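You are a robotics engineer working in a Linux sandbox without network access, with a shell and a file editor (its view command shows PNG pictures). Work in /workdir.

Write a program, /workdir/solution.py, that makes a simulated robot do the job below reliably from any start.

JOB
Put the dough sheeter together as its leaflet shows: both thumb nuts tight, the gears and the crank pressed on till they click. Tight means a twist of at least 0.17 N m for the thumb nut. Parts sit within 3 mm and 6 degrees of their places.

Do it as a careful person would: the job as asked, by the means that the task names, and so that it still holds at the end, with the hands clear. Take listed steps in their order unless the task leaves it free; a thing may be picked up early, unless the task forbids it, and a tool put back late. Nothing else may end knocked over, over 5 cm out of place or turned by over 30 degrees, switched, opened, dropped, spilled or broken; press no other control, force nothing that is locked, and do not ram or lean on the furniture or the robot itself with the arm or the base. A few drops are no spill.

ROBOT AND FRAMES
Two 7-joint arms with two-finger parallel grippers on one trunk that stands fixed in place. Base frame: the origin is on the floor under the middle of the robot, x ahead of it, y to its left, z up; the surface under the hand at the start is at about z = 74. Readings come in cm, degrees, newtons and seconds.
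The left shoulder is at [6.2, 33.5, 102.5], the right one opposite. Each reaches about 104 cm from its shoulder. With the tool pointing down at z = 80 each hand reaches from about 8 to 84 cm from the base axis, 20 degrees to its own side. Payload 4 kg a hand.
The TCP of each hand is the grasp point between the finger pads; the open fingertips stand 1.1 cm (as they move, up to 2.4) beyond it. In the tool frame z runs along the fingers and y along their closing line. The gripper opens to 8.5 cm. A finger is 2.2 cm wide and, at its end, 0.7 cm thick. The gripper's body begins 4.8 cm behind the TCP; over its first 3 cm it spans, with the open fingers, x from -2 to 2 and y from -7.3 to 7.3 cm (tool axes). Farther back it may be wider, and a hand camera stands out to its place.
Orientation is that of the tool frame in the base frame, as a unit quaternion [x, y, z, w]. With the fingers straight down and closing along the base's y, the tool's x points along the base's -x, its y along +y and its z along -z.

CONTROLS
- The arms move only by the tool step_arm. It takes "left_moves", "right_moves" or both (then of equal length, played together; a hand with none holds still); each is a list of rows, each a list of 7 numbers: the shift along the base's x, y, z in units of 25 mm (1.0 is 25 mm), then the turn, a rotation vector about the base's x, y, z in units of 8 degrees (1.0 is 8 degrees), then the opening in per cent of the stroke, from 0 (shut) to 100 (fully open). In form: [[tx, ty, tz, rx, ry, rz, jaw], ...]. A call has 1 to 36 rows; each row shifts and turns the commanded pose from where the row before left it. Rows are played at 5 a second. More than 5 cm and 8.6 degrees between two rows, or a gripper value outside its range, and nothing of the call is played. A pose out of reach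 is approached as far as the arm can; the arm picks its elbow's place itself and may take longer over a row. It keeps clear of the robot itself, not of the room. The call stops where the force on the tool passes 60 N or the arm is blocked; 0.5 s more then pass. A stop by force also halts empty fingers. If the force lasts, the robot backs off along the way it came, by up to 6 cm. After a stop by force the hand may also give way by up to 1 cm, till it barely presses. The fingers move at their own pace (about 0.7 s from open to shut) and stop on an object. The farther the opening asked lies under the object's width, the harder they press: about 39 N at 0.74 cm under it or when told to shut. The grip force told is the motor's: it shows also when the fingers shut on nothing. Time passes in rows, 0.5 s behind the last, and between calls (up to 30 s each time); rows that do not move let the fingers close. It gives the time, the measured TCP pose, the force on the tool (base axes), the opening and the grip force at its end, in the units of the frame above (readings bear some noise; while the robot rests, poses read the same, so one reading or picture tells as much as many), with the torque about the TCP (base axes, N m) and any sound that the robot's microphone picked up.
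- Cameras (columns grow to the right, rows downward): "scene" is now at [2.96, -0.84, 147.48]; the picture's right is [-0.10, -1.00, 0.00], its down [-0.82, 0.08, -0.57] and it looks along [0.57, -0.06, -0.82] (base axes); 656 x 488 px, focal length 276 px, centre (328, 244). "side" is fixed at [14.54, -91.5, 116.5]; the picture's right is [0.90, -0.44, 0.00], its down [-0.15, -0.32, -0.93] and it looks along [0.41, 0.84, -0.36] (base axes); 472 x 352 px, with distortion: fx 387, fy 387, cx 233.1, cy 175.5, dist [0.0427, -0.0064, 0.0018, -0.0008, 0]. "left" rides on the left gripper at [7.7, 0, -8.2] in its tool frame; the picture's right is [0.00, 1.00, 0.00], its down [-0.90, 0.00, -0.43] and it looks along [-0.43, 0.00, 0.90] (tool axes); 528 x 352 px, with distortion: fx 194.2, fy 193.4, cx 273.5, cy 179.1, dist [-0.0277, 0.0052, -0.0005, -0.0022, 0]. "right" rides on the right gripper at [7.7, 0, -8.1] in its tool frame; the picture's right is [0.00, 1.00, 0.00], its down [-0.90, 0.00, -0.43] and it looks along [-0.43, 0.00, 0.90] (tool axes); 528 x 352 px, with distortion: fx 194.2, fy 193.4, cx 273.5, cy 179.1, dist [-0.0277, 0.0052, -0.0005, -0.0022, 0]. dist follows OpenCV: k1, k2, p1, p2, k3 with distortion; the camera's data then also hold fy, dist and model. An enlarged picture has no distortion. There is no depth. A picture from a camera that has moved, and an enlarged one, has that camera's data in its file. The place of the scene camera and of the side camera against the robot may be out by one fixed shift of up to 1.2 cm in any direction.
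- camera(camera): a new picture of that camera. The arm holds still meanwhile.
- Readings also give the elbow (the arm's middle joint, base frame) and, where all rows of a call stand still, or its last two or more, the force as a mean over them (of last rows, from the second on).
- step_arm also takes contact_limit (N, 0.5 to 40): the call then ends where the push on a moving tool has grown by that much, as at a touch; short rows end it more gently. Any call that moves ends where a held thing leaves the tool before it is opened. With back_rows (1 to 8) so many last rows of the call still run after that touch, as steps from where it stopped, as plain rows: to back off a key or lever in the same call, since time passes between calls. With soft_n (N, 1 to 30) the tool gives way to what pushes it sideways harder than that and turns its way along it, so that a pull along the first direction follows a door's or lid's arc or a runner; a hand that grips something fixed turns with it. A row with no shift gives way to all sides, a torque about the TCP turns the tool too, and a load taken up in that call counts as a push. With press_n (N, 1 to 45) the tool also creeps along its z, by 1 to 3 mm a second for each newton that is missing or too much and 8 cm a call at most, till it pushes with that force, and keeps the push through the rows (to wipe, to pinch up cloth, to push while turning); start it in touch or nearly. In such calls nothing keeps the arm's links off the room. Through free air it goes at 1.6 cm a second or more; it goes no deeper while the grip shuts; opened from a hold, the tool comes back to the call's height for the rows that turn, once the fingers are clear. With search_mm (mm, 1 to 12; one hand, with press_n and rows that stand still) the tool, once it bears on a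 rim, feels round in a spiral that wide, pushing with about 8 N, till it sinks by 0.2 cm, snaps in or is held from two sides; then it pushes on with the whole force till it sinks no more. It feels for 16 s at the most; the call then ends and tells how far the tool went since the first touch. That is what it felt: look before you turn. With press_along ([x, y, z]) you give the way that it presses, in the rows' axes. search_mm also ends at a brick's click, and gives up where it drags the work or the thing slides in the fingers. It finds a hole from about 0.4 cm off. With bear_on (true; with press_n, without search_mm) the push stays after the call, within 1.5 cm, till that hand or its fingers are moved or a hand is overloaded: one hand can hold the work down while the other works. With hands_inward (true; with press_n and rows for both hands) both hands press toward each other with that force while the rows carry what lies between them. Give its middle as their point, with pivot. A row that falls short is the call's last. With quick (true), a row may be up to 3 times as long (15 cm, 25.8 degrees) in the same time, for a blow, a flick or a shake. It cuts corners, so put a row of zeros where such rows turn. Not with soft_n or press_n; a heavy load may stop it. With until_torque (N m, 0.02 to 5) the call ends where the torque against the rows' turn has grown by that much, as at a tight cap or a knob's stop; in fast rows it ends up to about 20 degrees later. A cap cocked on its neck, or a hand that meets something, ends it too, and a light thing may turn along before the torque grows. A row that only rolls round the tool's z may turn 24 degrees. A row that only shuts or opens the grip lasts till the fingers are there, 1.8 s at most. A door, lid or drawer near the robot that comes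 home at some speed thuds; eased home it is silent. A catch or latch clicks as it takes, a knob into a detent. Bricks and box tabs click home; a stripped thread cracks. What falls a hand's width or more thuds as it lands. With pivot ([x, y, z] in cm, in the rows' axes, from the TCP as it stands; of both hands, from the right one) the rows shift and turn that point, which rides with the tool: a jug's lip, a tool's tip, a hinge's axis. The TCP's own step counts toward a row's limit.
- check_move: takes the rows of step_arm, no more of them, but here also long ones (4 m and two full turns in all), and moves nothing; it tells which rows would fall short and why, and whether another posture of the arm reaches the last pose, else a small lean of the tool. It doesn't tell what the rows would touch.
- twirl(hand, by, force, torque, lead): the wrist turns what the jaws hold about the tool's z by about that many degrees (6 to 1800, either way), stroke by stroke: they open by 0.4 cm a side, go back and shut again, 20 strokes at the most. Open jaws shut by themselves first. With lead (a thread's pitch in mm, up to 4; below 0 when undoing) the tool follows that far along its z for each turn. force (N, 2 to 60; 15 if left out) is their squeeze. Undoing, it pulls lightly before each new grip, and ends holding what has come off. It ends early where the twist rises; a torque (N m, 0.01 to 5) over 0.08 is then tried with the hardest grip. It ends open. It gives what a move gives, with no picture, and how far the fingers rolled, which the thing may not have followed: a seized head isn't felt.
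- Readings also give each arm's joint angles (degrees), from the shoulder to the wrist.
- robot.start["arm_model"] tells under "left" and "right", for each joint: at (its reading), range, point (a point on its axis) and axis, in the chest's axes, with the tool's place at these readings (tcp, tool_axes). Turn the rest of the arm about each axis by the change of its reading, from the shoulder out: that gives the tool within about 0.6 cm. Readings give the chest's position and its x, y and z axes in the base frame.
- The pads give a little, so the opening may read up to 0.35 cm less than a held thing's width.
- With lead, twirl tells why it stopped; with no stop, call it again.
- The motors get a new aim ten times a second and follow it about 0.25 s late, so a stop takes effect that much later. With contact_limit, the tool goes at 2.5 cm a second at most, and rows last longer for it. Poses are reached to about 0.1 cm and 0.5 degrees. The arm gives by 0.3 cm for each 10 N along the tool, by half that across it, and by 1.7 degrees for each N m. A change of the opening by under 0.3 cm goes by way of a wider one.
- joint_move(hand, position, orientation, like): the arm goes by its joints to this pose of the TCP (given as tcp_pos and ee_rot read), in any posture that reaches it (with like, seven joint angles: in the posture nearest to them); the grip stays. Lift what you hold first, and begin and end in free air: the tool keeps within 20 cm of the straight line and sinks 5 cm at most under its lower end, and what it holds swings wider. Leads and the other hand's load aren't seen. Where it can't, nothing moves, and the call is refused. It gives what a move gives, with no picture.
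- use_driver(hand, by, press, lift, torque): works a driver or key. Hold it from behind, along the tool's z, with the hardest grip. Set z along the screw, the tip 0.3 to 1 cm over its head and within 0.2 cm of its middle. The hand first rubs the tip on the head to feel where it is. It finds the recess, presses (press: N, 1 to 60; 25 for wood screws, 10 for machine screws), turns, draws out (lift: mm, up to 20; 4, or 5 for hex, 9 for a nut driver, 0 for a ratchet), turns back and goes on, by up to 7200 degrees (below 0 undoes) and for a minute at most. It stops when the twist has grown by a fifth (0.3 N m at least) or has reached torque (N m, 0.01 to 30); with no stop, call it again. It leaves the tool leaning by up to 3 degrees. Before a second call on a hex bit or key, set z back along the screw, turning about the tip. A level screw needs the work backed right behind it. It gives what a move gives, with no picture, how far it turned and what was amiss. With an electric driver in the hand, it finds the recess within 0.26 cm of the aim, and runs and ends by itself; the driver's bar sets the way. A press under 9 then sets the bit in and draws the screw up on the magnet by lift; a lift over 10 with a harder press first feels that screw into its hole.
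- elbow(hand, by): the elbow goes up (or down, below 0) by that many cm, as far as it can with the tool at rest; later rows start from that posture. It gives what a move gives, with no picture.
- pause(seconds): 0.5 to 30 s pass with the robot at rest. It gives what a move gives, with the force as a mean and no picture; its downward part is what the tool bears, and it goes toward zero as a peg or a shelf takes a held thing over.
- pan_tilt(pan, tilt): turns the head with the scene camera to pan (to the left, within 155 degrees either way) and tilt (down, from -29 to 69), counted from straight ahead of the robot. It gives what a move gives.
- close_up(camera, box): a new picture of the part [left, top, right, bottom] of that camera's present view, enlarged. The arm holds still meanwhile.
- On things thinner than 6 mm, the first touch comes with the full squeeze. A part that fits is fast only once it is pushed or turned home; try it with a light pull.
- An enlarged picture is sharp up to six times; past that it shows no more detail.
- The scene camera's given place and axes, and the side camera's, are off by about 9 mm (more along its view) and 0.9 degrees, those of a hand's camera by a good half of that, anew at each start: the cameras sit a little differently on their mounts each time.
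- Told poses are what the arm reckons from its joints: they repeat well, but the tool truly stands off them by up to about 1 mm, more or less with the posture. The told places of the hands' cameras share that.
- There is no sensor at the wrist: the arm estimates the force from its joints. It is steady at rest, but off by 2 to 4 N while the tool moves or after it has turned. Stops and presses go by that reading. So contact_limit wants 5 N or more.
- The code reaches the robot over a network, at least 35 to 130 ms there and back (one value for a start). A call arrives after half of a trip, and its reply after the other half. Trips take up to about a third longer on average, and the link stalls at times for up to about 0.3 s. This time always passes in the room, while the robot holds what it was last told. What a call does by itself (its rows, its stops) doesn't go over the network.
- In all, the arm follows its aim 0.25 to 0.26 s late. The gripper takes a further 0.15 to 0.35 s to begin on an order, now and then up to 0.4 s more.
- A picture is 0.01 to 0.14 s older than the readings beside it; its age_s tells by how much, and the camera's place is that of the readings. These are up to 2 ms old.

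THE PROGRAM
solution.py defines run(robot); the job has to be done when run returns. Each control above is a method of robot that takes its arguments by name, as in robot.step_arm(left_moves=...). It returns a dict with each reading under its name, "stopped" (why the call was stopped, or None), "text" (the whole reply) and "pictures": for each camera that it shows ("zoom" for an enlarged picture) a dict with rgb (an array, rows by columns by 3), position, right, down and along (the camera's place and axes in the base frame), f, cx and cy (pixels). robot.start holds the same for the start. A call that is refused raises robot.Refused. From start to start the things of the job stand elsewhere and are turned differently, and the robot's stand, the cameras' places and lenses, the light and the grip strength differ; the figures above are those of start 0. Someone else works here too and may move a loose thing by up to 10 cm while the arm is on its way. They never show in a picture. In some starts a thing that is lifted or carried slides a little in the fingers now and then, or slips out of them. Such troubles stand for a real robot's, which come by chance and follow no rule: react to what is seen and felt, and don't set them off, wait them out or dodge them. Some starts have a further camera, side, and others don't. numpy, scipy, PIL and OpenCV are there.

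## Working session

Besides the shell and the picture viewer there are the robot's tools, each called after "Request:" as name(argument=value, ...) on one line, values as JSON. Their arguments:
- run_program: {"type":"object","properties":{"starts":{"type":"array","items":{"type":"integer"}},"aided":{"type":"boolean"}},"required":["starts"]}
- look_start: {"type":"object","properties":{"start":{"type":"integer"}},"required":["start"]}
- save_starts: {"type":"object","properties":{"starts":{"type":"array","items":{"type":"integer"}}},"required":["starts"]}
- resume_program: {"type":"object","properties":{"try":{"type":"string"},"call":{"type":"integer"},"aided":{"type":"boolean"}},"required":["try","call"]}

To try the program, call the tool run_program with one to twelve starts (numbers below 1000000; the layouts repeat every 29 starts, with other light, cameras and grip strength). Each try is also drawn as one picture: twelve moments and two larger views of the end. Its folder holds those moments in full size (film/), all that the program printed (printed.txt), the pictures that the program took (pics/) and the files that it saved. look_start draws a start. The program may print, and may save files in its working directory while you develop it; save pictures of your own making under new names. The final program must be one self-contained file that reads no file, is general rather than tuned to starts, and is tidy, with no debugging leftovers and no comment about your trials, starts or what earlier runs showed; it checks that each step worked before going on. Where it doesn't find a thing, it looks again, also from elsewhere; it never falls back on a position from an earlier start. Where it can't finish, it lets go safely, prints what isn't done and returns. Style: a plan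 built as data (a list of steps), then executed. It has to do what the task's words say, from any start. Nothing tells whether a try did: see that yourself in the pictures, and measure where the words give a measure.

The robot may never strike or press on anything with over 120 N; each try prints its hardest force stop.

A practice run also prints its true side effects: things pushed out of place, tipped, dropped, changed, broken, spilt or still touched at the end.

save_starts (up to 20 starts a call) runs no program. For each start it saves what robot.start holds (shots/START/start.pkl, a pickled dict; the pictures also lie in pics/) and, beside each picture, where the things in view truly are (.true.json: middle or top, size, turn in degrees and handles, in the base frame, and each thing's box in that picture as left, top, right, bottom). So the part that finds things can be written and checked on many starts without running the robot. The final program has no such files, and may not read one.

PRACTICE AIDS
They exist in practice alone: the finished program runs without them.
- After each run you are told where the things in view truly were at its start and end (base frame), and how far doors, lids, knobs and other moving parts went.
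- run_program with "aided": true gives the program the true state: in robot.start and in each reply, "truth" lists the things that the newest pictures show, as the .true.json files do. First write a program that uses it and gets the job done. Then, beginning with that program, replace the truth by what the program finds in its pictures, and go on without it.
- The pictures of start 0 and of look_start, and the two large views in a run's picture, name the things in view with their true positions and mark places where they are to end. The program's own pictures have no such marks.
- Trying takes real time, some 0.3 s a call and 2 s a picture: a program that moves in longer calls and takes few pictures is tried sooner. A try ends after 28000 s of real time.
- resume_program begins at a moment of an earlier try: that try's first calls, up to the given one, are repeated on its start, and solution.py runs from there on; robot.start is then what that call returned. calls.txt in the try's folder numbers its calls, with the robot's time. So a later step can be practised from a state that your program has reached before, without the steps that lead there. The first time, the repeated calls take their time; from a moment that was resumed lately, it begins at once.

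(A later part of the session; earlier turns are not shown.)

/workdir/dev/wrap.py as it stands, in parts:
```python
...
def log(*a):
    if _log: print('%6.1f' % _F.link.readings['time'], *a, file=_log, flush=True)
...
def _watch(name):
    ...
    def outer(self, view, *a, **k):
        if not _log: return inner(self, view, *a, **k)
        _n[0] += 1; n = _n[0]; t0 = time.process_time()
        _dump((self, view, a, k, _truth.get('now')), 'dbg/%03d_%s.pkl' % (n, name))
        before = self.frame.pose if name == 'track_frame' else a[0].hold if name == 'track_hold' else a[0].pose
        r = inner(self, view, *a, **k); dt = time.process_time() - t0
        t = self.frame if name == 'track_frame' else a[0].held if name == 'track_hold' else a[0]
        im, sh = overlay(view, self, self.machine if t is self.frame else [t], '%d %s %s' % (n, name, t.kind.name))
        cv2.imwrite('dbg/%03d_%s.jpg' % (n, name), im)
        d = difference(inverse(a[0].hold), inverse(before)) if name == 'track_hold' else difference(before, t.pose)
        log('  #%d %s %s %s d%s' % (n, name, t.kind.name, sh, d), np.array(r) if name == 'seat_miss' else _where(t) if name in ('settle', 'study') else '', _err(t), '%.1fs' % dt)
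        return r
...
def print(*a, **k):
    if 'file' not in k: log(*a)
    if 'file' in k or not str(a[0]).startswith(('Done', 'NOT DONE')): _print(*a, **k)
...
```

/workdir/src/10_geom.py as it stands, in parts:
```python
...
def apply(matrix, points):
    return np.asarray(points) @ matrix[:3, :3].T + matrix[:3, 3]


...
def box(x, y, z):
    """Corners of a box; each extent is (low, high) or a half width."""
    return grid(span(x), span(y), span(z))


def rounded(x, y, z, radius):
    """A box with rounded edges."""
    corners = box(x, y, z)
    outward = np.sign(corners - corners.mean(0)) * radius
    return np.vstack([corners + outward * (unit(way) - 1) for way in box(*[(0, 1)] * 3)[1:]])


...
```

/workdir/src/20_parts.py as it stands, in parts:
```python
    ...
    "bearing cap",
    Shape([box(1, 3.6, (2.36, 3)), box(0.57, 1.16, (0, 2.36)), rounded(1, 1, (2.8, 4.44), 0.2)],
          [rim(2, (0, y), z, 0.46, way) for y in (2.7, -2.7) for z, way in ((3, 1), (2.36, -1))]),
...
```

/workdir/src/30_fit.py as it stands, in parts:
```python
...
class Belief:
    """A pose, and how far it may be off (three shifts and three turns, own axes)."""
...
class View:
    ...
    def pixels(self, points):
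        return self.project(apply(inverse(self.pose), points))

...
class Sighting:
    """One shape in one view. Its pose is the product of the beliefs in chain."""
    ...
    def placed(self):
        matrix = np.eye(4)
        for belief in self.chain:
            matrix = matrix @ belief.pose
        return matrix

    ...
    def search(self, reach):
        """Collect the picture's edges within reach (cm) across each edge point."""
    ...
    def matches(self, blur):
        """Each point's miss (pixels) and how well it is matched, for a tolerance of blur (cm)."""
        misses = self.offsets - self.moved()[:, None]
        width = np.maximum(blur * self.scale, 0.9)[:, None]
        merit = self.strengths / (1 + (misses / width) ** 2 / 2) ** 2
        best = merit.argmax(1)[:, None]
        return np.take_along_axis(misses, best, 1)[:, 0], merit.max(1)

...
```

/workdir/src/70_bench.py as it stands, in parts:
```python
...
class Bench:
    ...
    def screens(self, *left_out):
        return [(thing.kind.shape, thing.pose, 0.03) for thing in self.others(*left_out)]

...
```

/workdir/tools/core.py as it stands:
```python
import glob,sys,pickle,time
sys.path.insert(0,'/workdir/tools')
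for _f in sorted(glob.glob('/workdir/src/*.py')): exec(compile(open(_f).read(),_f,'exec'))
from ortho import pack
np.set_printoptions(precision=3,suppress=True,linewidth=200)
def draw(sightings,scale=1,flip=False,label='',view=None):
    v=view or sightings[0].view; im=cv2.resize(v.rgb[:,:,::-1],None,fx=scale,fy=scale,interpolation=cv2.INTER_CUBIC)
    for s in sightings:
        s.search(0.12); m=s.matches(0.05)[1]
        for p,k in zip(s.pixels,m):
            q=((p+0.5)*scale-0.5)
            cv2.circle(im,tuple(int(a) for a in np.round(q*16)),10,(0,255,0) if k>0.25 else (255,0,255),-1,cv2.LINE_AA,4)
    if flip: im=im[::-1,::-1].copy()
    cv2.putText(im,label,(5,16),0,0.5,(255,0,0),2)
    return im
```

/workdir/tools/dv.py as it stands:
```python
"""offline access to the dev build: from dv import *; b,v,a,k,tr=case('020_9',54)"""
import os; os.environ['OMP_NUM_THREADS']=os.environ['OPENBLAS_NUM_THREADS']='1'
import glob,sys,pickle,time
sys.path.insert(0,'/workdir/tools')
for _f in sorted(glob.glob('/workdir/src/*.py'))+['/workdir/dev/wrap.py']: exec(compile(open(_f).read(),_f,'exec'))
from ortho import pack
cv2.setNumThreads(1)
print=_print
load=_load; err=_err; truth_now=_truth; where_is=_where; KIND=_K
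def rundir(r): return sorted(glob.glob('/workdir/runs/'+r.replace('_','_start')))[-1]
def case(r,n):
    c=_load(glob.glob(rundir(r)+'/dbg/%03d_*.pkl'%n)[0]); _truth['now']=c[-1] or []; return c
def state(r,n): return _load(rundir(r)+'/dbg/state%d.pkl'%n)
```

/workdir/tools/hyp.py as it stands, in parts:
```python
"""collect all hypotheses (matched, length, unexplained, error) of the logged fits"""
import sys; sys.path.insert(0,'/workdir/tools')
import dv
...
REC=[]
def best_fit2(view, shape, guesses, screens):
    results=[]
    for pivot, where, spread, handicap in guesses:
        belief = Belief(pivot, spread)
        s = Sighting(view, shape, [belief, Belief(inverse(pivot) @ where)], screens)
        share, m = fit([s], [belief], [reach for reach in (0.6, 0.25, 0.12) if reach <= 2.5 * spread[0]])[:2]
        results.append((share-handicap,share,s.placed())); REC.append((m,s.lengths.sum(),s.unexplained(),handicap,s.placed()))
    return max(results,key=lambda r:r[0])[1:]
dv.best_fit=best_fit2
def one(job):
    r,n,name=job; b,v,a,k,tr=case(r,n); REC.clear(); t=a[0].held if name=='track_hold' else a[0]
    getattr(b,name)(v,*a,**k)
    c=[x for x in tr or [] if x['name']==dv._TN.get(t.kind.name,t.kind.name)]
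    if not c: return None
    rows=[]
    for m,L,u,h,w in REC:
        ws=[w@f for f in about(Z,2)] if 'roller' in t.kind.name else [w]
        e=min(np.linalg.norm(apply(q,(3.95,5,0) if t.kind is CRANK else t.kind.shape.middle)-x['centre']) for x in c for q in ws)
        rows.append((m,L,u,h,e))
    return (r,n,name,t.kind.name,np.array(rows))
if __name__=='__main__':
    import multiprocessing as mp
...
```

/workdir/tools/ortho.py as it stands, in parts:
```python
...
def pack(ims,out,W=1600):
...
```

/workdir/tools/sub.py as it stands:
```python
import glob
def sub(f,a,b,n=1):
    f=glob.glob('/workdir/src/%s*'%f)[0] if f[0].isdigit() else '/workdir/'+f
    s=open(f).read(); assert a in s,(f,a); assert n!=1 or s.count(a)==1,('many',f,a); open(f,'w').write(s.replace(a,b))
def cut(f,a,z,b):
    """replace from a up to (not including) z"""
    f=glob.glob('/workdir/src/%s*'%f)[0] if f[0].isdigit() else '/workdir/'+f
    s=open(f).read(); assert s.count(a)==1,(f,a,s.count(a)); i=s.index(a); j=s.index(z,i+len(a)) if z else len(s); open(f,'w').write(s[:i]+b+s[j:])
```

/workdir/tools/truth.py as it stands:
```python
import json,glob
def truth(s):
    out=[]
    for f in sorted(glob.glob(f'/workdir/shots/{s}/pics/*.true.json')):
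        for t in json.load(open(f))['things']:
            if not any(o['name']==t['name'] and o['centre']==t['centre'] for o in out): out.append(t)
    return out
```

```bash
cd /workdir && cat > tools/hv.py <<'EOF'
"""show the good and the best bad hypothesis: hv.py 020_9:17 ..."""
import sys; sys.path.insert(0,'/workdir/tools')
from hyp import *
def crop(v,b,t,w,label,W=390):
    s=Sighting(v,t.kind.shape,[Belief(w)],b.screens(t)); s.search(.12); m=s.matches(.05)[1]
    lo=np.clip(BOX[0],0,v.size).astype(int); hi=np.clip(BOX[1],0,v.size).astype(int); k=min(np.sqrt(W*W/np.prod(hi-lo)),790/max(hi-lo))
    im=cv2.resize(v.rgb[lo[1]:hi[1],lo[0]:hi[0],::-1],None,fx=k,fy=k,interpolation=cv2.INTER_CUBIC); im=(255*(im/255)**.7).astype(np.uint8)
    for p,q in zip(s.pixels,m): cv2.circle(im,tuple(int(a) for a in np.round(((p-lo+.5)*k-.5)*16)),16,(0,255,0) if q>.25 else (255,0,255),-1,cv2.LINE_AA,4)
    cv2.putText(im,label,(3,14),0,.5,(255,0,0),2); return im
ims=[]
for arg in sys.argv[1:]:
    r,n=arg.split(':'); n=int(n); name=os.path.basename(glob.glob(rundir(r)+'/dbg/%03d_*.pkl'%n)[0])[4:-4]
    R=one((r,n,name))[4]; b,v,a,k,tr=case(r,n); t=a[0].held if name=='track_hold' else a[0]
    m,L,u,h,e=R.T; sc=m-.2*L-.5*u; g=np.where(e<max(.2,e.min()+.1),sc,-99).argmax(); bad=np.where(e>.33,sc,-99).argmax()
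    px=v.pixels(apply(REC[g][4],t.kind.shape.vertices)); BOX=px.min(0)-15,px.max(0)+15
    for i in (g,bad): ims.append(crop(v,b,t,REC[i][4],'%s m%.1f L%.0f u%.1f e%.2f'%(n,m[i],L[i],u[i],e[i])))
pack(ims,'a')
EOF
python3 tools/hv.py 020_9:103 020_9:17 020_4:92 020_4:132 020_4:108
```

```text
(no output)
```

View /workdir/view/a.png

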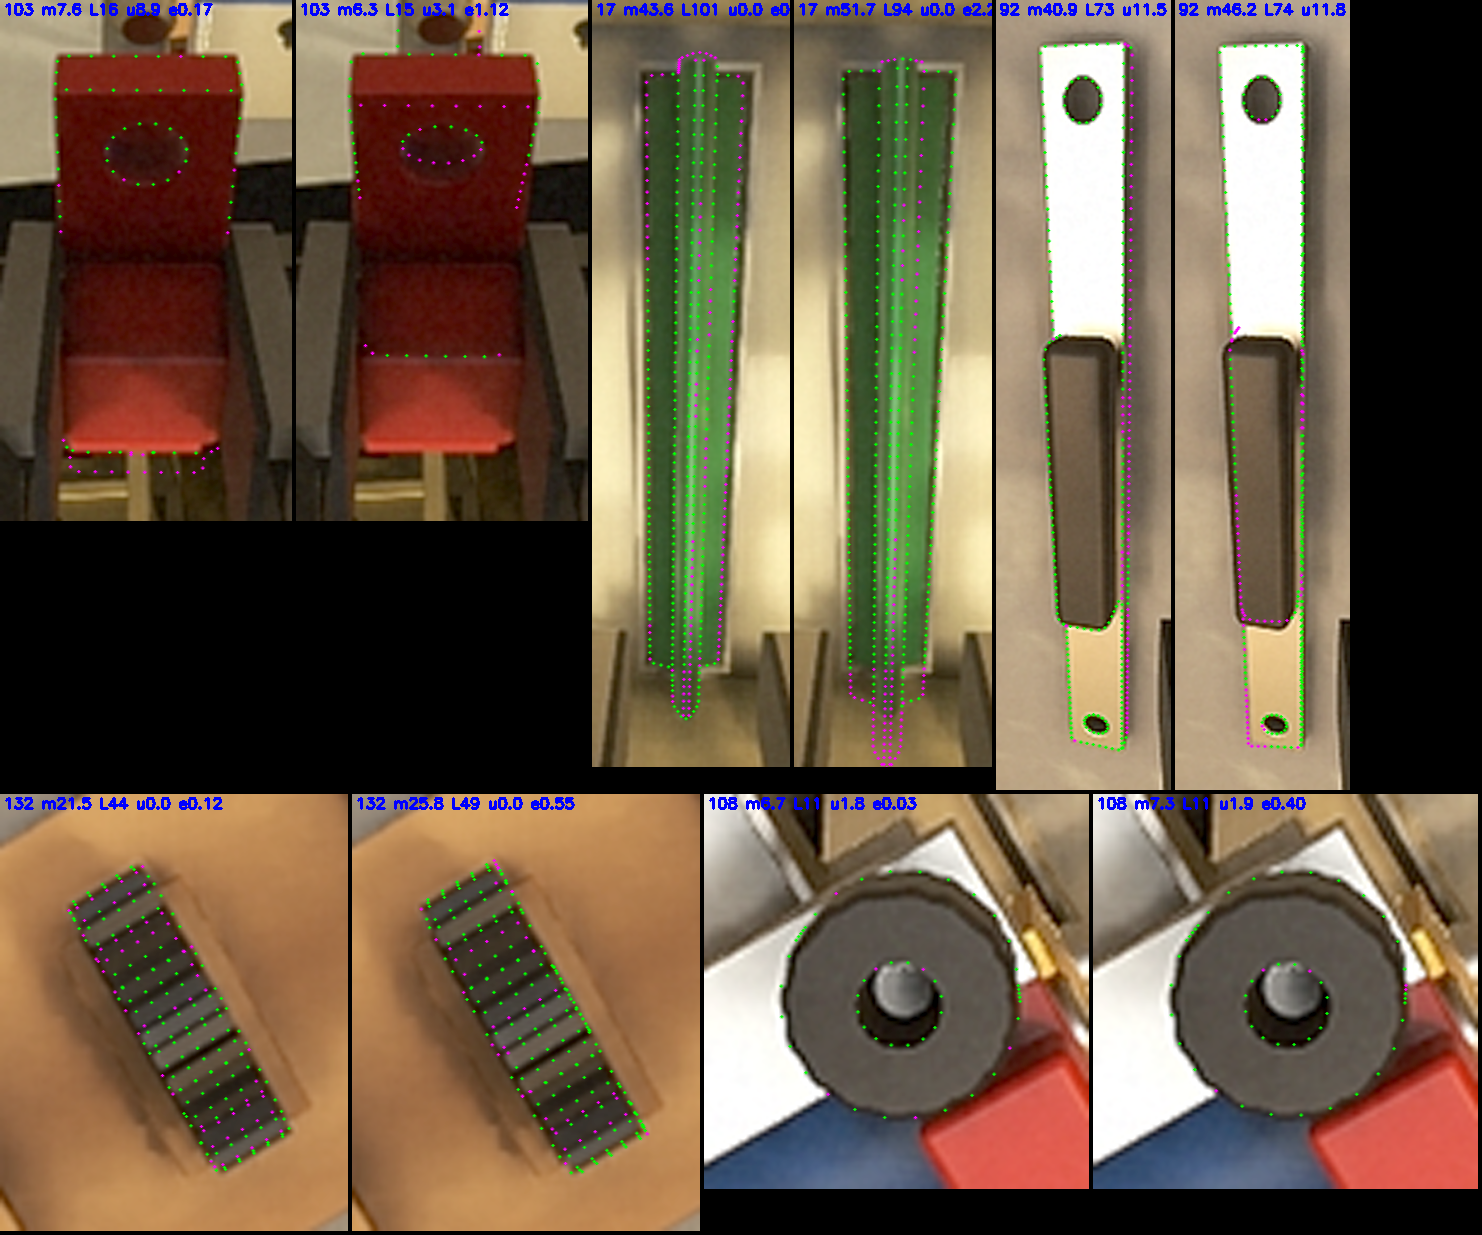

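```bash
cd /workdir && cat > tools/kv.py <<'EOF'
"""views of one kind with the current fit: kv.py 'tie bar' W runs... [hold|settle|seat]"""
import sys; sys.path.insert(0,'/workdir/tools')
from dv import *
def crop(v,b,t,label,W):
    px=v.pixels(apply(t.pose,t.kind.shape.vertices))
    s=Sighting(v,t.kind.shape,[Belief(t.pose)],b.screens(t)); s.search(.12); m=s.matches(.05)[1]
    lo=np.clip(px.min(0)-12,0,v.size).astype(int); hi=np.clip(px.max(0)+12,0,v.size).astype(int); k=min(np.sqrt(W*W/np.prod(hi-lo)),1000/max(hi-lo))
    im=cv2.resize(v.rgb[lo[1]:hi[1],lo[0]:hi[0],::-1],None,fx=k,fy=k,interpolation=cv2.INTER_CUBIC); im=(255*(im/255)**.7).astype(np.uint8)
    for p,q in zip(s.pixels,m): cv2.circle(im,tuple(int(a) for a in np.round(((p-lo+.5)*k-.5)*16)),14,(0,255,0) if q>.25 else (255,0,255),-1,cv2.LINE_AA,4)
    cv2.putText(im,label+' %.2f'%(m@s.lengths/max(1,s.lengths.sum())),(3,14),0,.5,(255,0,0),2); return im
def cases(kind,runs,names=('track_hold','settle','seat_miss')):
    for r in runs:
        for l in open(rundir(r)+'/log.txt'):
            w=l.split()
            if len(w)>3 and w[1][0]=='#' and w[2] in names and (' '+kind+' ') in l:
                n=int(w[1][1:]); b,v,a,k,tr=case(r,n); t=a[0].held if w[2]=='track_hold' else a[0]
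                getattr(b,w[2])(v,*a,**k); yield r,n,w[2],b,v,t,tr
if __name__=='__main__':
    names=[a for a in sys.argv[3:] if not a[0].isdigit()] or ('track_hold','settle','seat_miss')
    pack([crop(v,b,t,str(n),int(sys.argv[2])) for kind in sys.argv[1].split(',') for r,n,name,b,v,t,tr in cases(kind,[a for a in sys.argv[3:] if a[0].isdigit()],names)],'a')
EOF
python3 tools/kv.py "tie bar,scraper" 420 020_4
```

```text
(no output)
```

View /workdir/view/a.png

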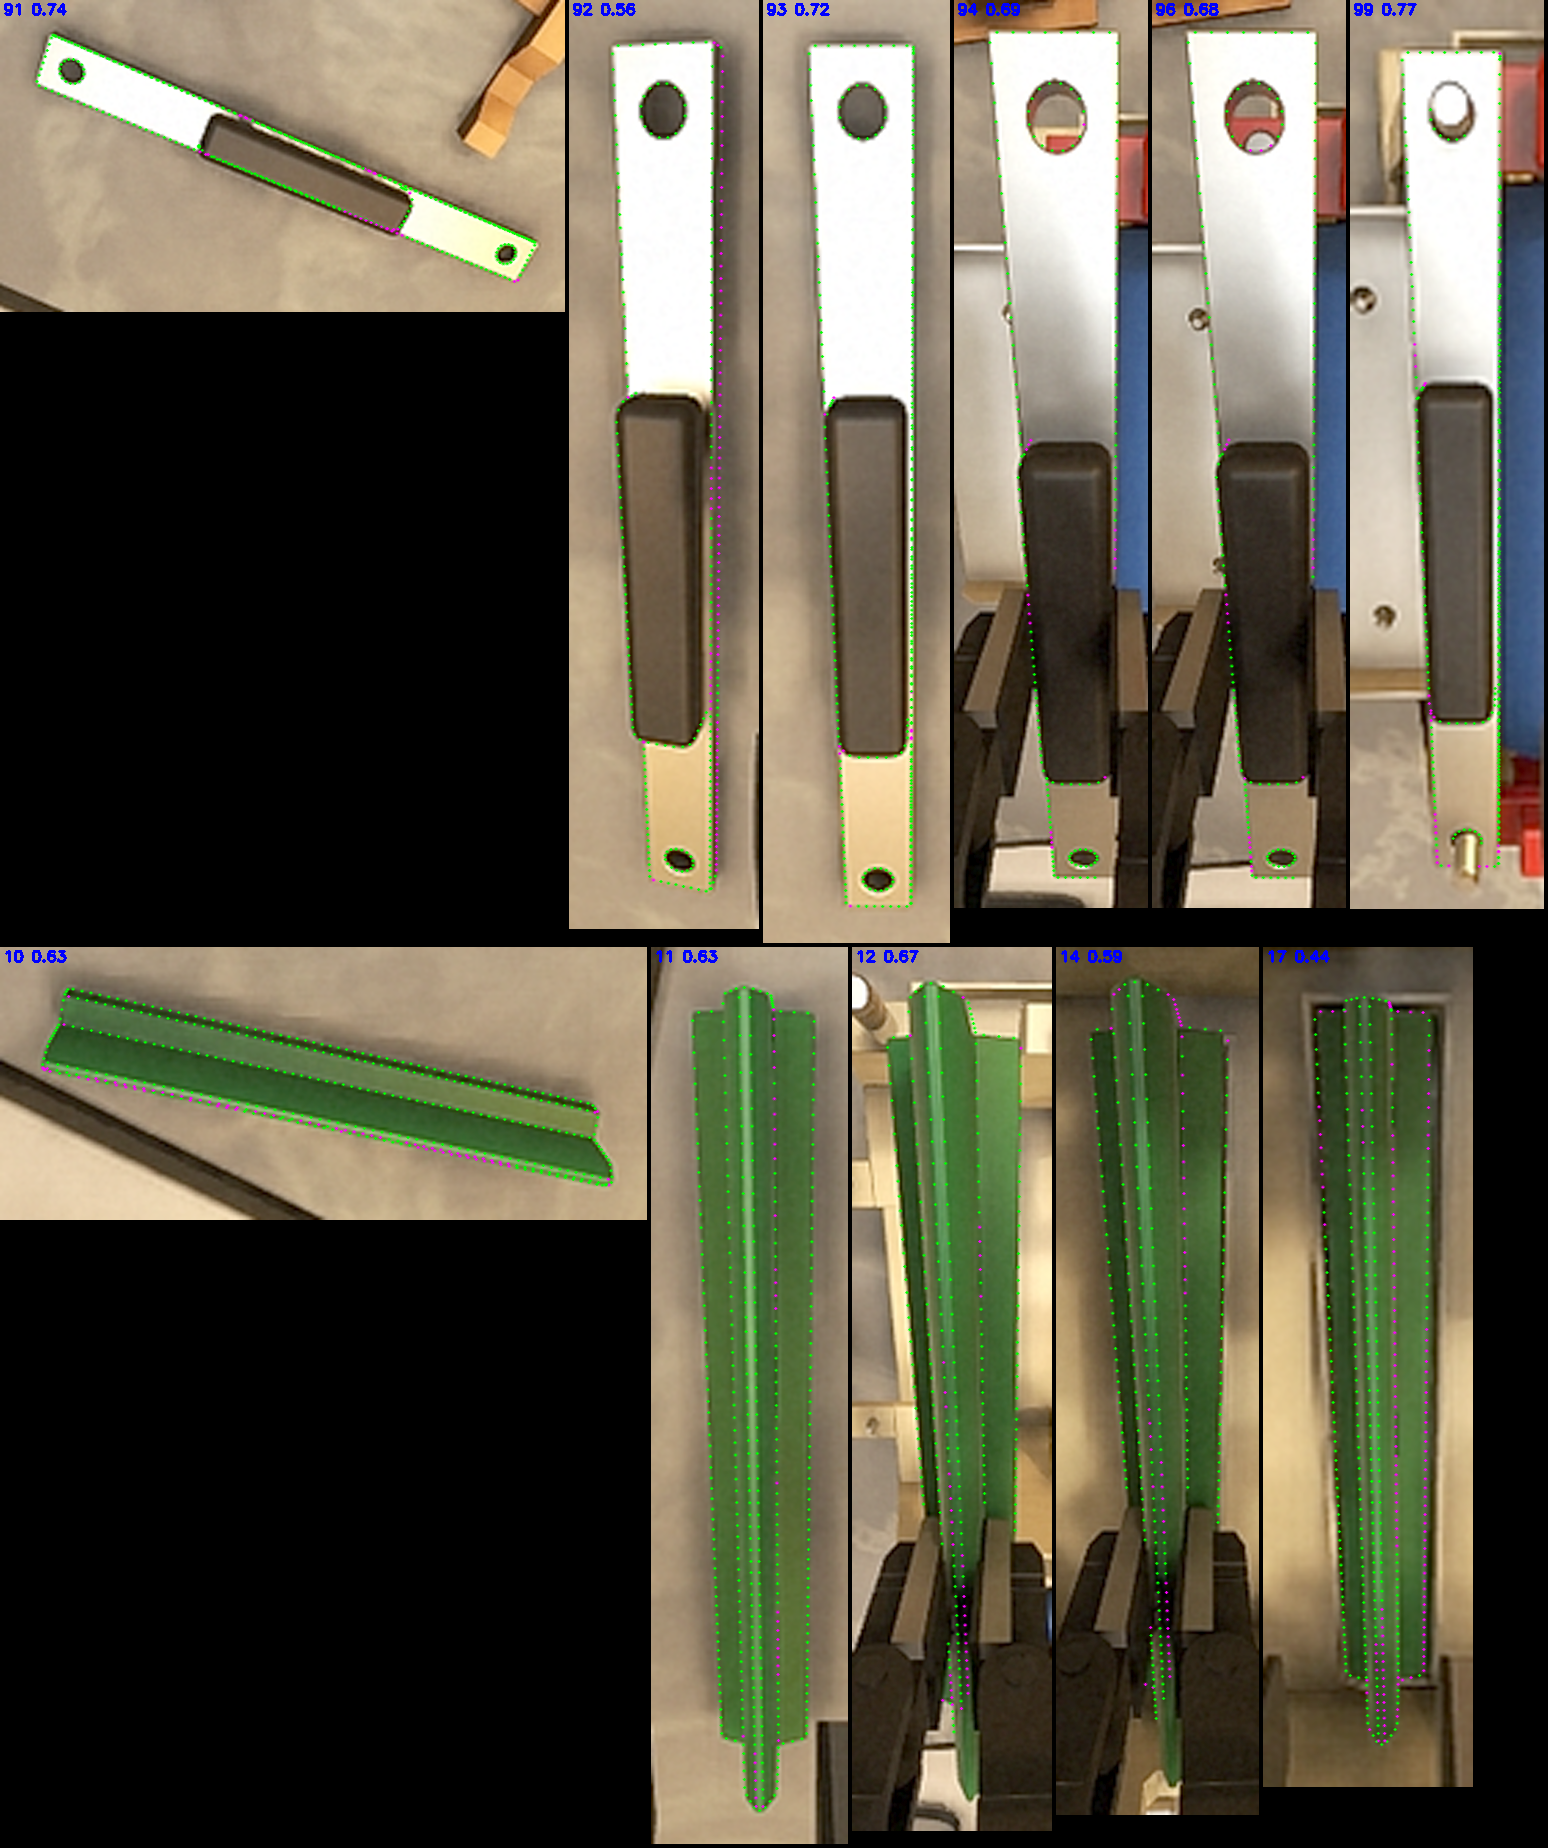

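```bash
cd /workdir && python3 - <<'EOF'
import sys; sys.path.insert(0,'tools')
from sub import *
sub('tools/hyp.py','handicap,s.placed()))\n    return','handicap,s.placed(),(s.matches(.05)[1].astype("f4"),s.lengths.astype("f4"),s.normals.astype("f4"),(s.pixels/s.scale.mean() if len(s.scale) else s.pixels).astype("f4"))))\n    return')
sub('tools/hyp.py','for m,L,u,h,w in REC','for m,L,u,h,w,_ in REC')
sub('tools/hyp.py','np.array(rows))','np.array(rows),[x[5] for x in REC])')
sub('20','rounded(1, 1, (2.8, 4.44), 0.2)','box(0.97, 0.95, (3, 4.38))')
EOF
python3 tools/hyp.py 019_9 020_9 020_4 020_7
cat > tools/hyp2.py <<'EOF'
import pickle,numpy as np,sys
D=[d for d in pickle.load(open('/workdir/data/hyp.pkl','rb')) if d[4][:,4].min()<.22]
def bal(x,p):
    m,l,nm,px=x
    if not len(m): return 0,1
    a=np.abs(nm@nm.T)**16@l; w=l/(a+1)**p
    return (m@w)/w.sum(), w.sum()
for p in (0,.5,.75,1):
  B=[np.array([bal(x,p) for x in d[5]]) for d in D]
  for c,k in [(None,0),(.2,0),(.2,.25),(.2,.5)]:
    mg=[]
    for (r,n,name,kind,R,_),b in zip(D,B):
        m,L,u,h,e=R.T; m=b[:,0]*L; sc=(m-k*u)/np.maximum(L,1) if c is None else (m-c*L-k*u)/np.median(L)
        good=e<max(.2,e.min()+.1); bad=e>.45
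        if bad.any(): mg.append((sc[good].max()-sc[bad].max(),r,n,name[:4],kind))
    mg.sort(); print(p,c,k,len(mg),np.percentile([x[0] for x in mg],[5,10,25,50]).round(2),' '.join('%.2f:%s#%d:%s:%s'%(x[0],x[1][4:],x[2],x[3],x[4].split()[-1]) for x in mg[:6]))
EOF
python3 tools/hyp2.py
```

```text
207
0 None 0 177 [0.01 0.04 0.11 0.19] -0.12:9#17:seat:scraper -0.11:9#11:seat:scraper -0.07:7#17:seat:scraper -0.06:7#66:trac:shelf -0.06:4#17:seat:scraper -0.04:4#132:sett:gear
0 0.2 0 177 [0.01 0.03 0.11 0.2 ] -0.10:9#17:seat:scraper -0.10:9#11:seat:scraper -0.08:4#132:sett:gear -0.07:4#91:sett:bar -0.06:4#17:seat:scraper -0.06:7#17:seat:scraper
0 0.2 0.25 177 [0.02 0.05 0.13 0.23] -0.10:9#17:seat:scraper -0.10:9#11:seat:scraper -0.08:4#132:sett:gear -0.07:4#91:sett:bar -0.06:4#17:seat:scraper -0.06:7#17:seat:scraper
0 0.2 0.5 177 [0.02 0.04 0.14 0.23] -0.10:9#17:seat:scraper -0.09:9#11:seat:scraper -0.08:4#91:sett:bar -0.08:4#132:sett:gear -0.05:4#17:seat:scraper -0.05:7#17:seat:scraper
0.5 None 0 177 [0.03 0.08 0.15 0.21] -0.10:9#11:seat:scraper -0.09:9#17:seat:scraper -0.06:7#17:seat:scraper -0.04:4#132:sett:gear -0.04:4#17:seat:scraper -0.02:7#66:trac:shelf
0.5 0.2 0 177 [0.03 0.07 0.15 0.23] -0.09:9#11:seat:scraper -0.08:4#132:sett:gear -0.08:9#17:seat:scraper -0.05:4#17:seat:scraper -0.04:7#17:seat:scraper -0.01:7#14:trac:scraper
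0.5 0.2 0.25 177 [0.03 0.08 0.17 0.25] -0.09:9#11:seat:scraper -0.08:4#132:sett:gear -0.08:9#17:seat:scraper -0.05:4#17:seat:scraper -0.03:7#17:seat:scraper -0.01:7#14:trac:scraper
0.5 0.2 0.5 177 [0.03 0.07 0.18 0.27] -0.09:9#11:seat:scraper -0.08:4#132:sett:gear -0.08:9#17:seat:scraper -0.05:4#17:seat:scraper -0.03:7#17:seat:scraper -0.02:4#46:sett:roller
0.75 None 0 177 [0.03 0.1  0.17 0.24] -0.11:9#11:seat:scraper -0.07:9#17:seat:scraper -0.07:7#17:seat:scraper -0.04:4#132:sett:gear -0.03:7#14:trac:scraper -0.03:4#17:seat:scraper
0.75 0.2 0 177 [0.04 0.1  0.17 0.25] -0.09:9#11:seat:scraper -0.08:4#132:sett:gear -0.06:9#17:seat:scraper -0.05:4#17:seat:scraper -0.05:7#17:seat:scraper -0.03:7#14:trac:scraper
0.75 0.2 0.25 177 [0.04 0.1  0.19 0.26] -0.09:9#11:seat:scraper -0.08:4#132:sett:gear -0.06:9#17:seat:scraper -0.05:7#17:seat:scraper -0.05:4#17:seat:scraper -0.03:7#14:trac:scraper
0.75 0.2 0.5 177 [0.04 0.1  0.2  0.28] -0.09:9#11:seat:scraper -0.08:4#132:sett:gear -0.06:9#17:seat:scraper -0.04:7#17:seat:scraper -0.04:4#17:seat:scraper -0.03:7#14:trac:scraper
1 None 0 177 [0.04 0.11 0.18 0.26] -0.12:9#11:seat:scraper -0.09:7#17:seat:scraper -0.06:7#14:trac:scraper -0.06:9#17:seat:scraper -0.04:4#132:sett:gear -0.02:4#17:seat:scraper
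1 0.2 0 177 [0.04 0.12 0.19 0.26] -0.11:9#11:seat:scraper -0.08:4#132:sett:gear -0.07:7#17:seat:scraper -0.06:7#14:trac:scraper -0.04:9#17:seat:scraper -0.04:4#17:seat:scraper
1 0.2 0.25 177 [0.03 0.13 0.2  0.28] -0.10:9#11:seat:scraper -0.08:4#132:sett:gear -0.06:7#17:seat:scraper -0.05:7#14:trac:scraper -0.04:9#17:seat:scraper -0.04:4#17:seat:scraper
1 0.2 0.5 177 [0.02 0.13 0.21 0.29] -0.10:9#11:seat:scraper -0.08:4#132:sett:gear -0.06:7#17:seat:scraper -0.05:7#14:trac:scraper -0.04:9#17:seat:scraper -0.03:4#17:seat:scraper
```

```bash
cd /workdir && python3 - <<'EOF'
import sys; sys.path.insert(0,'tools')
from truth import truth
for t in truth(0): print({k:v for k,v in t.items() if k!='box'})
EOF
cat tools/mosaic.py | head -30; cat tools/tplan.py; ls data | head -80 | tr '\n' ' '
```

```text
{'name': 'sheeter frame', 'centre': [54.0, -8.3, 82.9], 'size': [24.8, 17.6, 17.8], 'yaw': -2.0, 'tilt': 0, 'foot_top_z': [74.0, 91.8]}
{'name': 'roller scraper', 'centre': [42.0, 37.3, 75.8], 'size': [16.0, 2.2, 3.7], 'yaw': 27.0, 'tilt': 0, 'foot_top_z': [74.0, 77.7]}
{'name': 'steel roller', 'centre': [52.5, 15.5, 76.5], 'size': [4.0, 4.0, 25.7], 'yaw': -90.0, 'tilt': 90, 'foot_top_z': [74.5, 78.5]}
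{'name': 'blue roller', 'centre': [51.3, 22.5, 76.5], 'size': [4.0, 4.0, 23.2], 'yaw': -90.0, 'tilt': 90, 'foot_top_z': [74.5, 78.5]}
{'name': 'bearing block', 'centre': [31.3, -13.9, 75.8], 'size': [2.0, 3.2, 3.7], 'yaw': -113.0, 'tilt': 0, 'foot_top_z': [74.0, 77.7]}
{'name': 'bearing cap', 'centre': [33.7, 0.0, 76.4], 'size': [2.0, 7.2, 4.4], 'yaw': -170.0, 'tilt': 10, 'foot_top_z': [73.5, 79.2]}
{'name': 'feed shelf', 'centre': [47.8, -30.8, 75.0], 'size': [16.4, 7.0, 2.0], 'yaw': -10.0, 'tilt': 0, 'foot_top_z': [74.0, 76.0]}
{'name': 'bearing block', 'centre': [37.9, -19.3, 75.8], 'size': [2.0, 3.2, 3.7], 'yaw': 143.0, 'tilt': 0, 'foot_top_z': [74.0, 77.7]}
{'name': 'bearing cap', 'centre': [29.2, 0.3, 76.2], 'size': [2.0, 7.2, 4.4], 'yaw': 1.0, 'tilt': 0, 'foot_top_z': [74.0, 78.4]}
{'name': 'feed shelf', 'centre': [37.8, -42.8, 75.0], 'size': [16.4, 7.0, 2.0], 'yaw': -7.0, 'tilt': 0, 'foot_top_z': [74.0, 76.0]}
{'name': 'tie bar', 'centre': [38.1, 27.7, 75.1], 'size': [21.8, 2.0, 2.2], 'yaw': -3.0, 'tilt': 0, 'foot_top_z': [74.0, 76.2]}
{'name': 'gear guard', 'centre': [74.3, -42.7, 80.2], 'size': [1.9, 5.8, 12.4], 'yaw': -133.0, 'tilt': 0, 'foot_top_z': [74.0, 86.4]}
{'name': 'thumb nut', 'centre': [44.3, -21.6, 74.9], 'size': [2.4, 2.4, 1.9], 'yaw': 162.0, 'tilt': 0, 'foot_top_z': [74.0, 75.9]}
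{'name': 'thumb nut', 'centre': [32.6, -28.0, 74.9], 'size': [2.4, 2.4, 1.9], 'yaw': 17.0, 'tilt': 0, 'foot_top_z': [74.0, 75.9]}
{'name': 'brass gear', 'centre': [61.6, -22.6, 76.5], 'size': [4.2, 4.2, 1.2], 'yaw': -180.0, 'tilt': 90, 'foot_top_z': [74.3, 78.8]}
{'name': 'black gear', 'centre': [61.6, -27.4, 76.5], 'size': [4.2, 4.2, 1.2], 'yaw': -180.0, 'tilt': 90, 'foot_top_z': [74.3, 78.8]}
import glob,pickle,cv2,numpy as np
def survey(s):
    f=glob.glob('/workdir/runs/01[567]_start%d/survey.pkl'%s)[0]
    return pickle.load(open(f,'rb'))
def stitch(tiles):
    f=tiles[0]['f']
    lo=np.min([[-t['cx'],-t['cy']] for t in tiles],0); hi=np.max([[t['rgb'].shape[1]-t['cx'],t['rgb'].shape[0]-t['cy']] for t in tiles],0)
    W,H=np.round(hi-lo).astype(int); im=np.zeros((H,W,3),np.uint8)
    for t in tiles:
        x,y=np.round(-np.array([t['cx'],t['cy']])-lo).astype(int); h,w=t['rgb'].shape[:2]; im[y:y+h,x:x+w]=t['rgb']
    return dict(tiles[0],rgb=im,cx=-lo[0],cy=-lo[1])
if __name__=='__main__':
    o=survey(9)
    for t in o: print({k:(v.shape if k=='rgb' else v) for k,v in t.items()})
    for s in range(29):
        m=stitch(survey(s)[1:]); cv2.imwrite('/workdir/data/mosaic%d.png'%s,m['rgb'][:,:,::-1])
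def full(s):
    o=survey(s); m=stitch(o[1:]); w=o[0]
    big=cv2.resize(w['rgb'],None,fx=4,fy=4,interpolation=cv2.INTER_CUBIC); big[80:80+1464]=m['rgb']
    top=int(m['cy']+80-0.47*m['f']); bot=int(m['cy']+80+0.52*m['f'])
    return dict(m,rgb=big[top:bot].copy(),cy=m['cy']+80-top)
import os; os.environ['OMP_NUM_THREADS']=os.environ['OPENBLAS_NUM_THREADS']='1'
import sys; sys.path.insert(0,'/workdir/tools')
from core import *
from truth import truth
TN={'frame':'sheeter frame','scraper':'roller scraper'}
def world(s):
    K={k.name:k for k in KINDS}; T=truth(s)
    W=[Thing(K[n],w) for n,w in pickle.load(open('/workdir/data/found%d.pkl'%s,'rb'))]
    offs=[]
    for k in KINDS:
        tt=[t for t in T if t['name']==TN.get(k.name,k.name)]
        for t in tt:
            c=[w for w in W if w.kind is k and np.linalg.norm(w.middle-t['centre'])<4]
            if c:
                d=t['centre']-c[0].middle; offs.append((c[0].middle,d)); c[0].pose=pose(d)@c[0].pose; c[0].ok=1
            else:
                w=Thing(k,pose(t['centre'])@turn(Z*t['yaw'])@pose(-k.shape.middle)); w.ok=1; W.append(w); c=[w]
            if t['tilt']==0 and k not in(BLACK_GEAR,BRASS_GEAR): c[0].pose=pose(t['centre'])@turn(Z*(t['yaw'] if k is FRAME else heading(c[0].pose[:,0])))@pose(-k.shape.middle)
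        if len(tt)==k.count: W=[w for w in W if w.kind is not k or hasattr(w,'ok')]
    for w in W:
        if not hasattr(w,'ok'):
            wt=np.array([1/(25+np.sum((p-w.middle)**2)) for p,d in offs]); d=wt@np.array([d for p,d in offs])/wt.sum()
            w.pose=shift(d[0],d[1],TABLE-lowest(w.kind.shape,w.pose)-.05)@w.pose
    return W
def berth(step,W):
    f=[t for t in W if t.kind is FRAME][0]
    return Berth([f.pose@pose(step.seat)@s for s in (about(X,12) if step.spins else step.kind.symmetries)],f.pose[:3,:3]@step.way,[f]+[t for t in W if t.seat is not None])
def one(s):
    W=world(s); out=[]; t0=time.time()
    for st in PLAN:
        b=berth(st,W); rs=[]
        for th in W:
            if th.kind is st.kind and th.loose:
                r=best_route(st.kind,[b,Berth([th.pose@x for x in st.kind.symmetries])],[t for t in W if t is not th],{'left':0,'right':0})
                rs.append((r.cost if r else 999,r,th))
        c,r,th=min(rs,key=lambda x:x[0])
        if r: out.append('%s%.0f'%(r.hand[0],r.cost)+''.join('['+t.kind.name.split()[-1]+']' for t in r.blockers))
        else:
            O=[t for t in W if t is not th]
            out.append('<%s:%s%s>'%(st.kind.name.split()[-1],'' if best_route(st.kind,[b],O,{'left':0,'right':0}) else 'SEAT','' if best_route(st.kind,[Berth([th.pose@x for x in st.kind.symmetries])],O,{'left':0,'right':0}) else 'PICK'))
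        if st.finish=='screw' and max(leeway(h,np.array(b.poses)@shift(z=4)@DOWN).max() for h in HANDS)<0: out.append('!TURN')
        th.pose=b.poses[0]; th.seat=pose(st.seat)
    print('%2d'%s,' '.join(out),'%.0fs'%(time.time()-t0),flush=True)
if __name__=='__main__':
    import multiprocessing as mp
    with mp.Pool(2) as p: p.map(one,[int(a) for a in sys.argv[1:]] or range(29),1)
ba2.txt found0.pkl found1.pkl found10.pkl found11.pkl found12.pkl found13.pkl found14.pkl found15.pkl found16.pkl found17.pkl found18.pkl found19.pkl found2.pkl found20.pkl found21.pkl found22.pkl found23.pkl found24.pkl found25.pkl found26.pkl found27.pkl found28.pkl found3.pkl found4.pkl found5.pkl found6.pkl found7.pkl found8.pkl found9.pkl frame9.pkl hyp.pkl mosaic0.png mosaic1.png mosaic10.png mosaic11.png mosaic12.png mosaic13.png mosaic14.png mosaic15.png mosaic16.png mosaic17.png mosaic18.png mosaic19.png mosaic2.png mosaic20.png mosaic21.png mosaic22.png mosaic23.png mosaic24.png mosaic25.png mosaic26.png mosaic27.png mosaic28.png mosaic3.png mosaic4.png mosaic5.png mosaic6.png mosaic7.png mosaic8.png mosaic9.png mounts9.pkl parts9.pkl 
```

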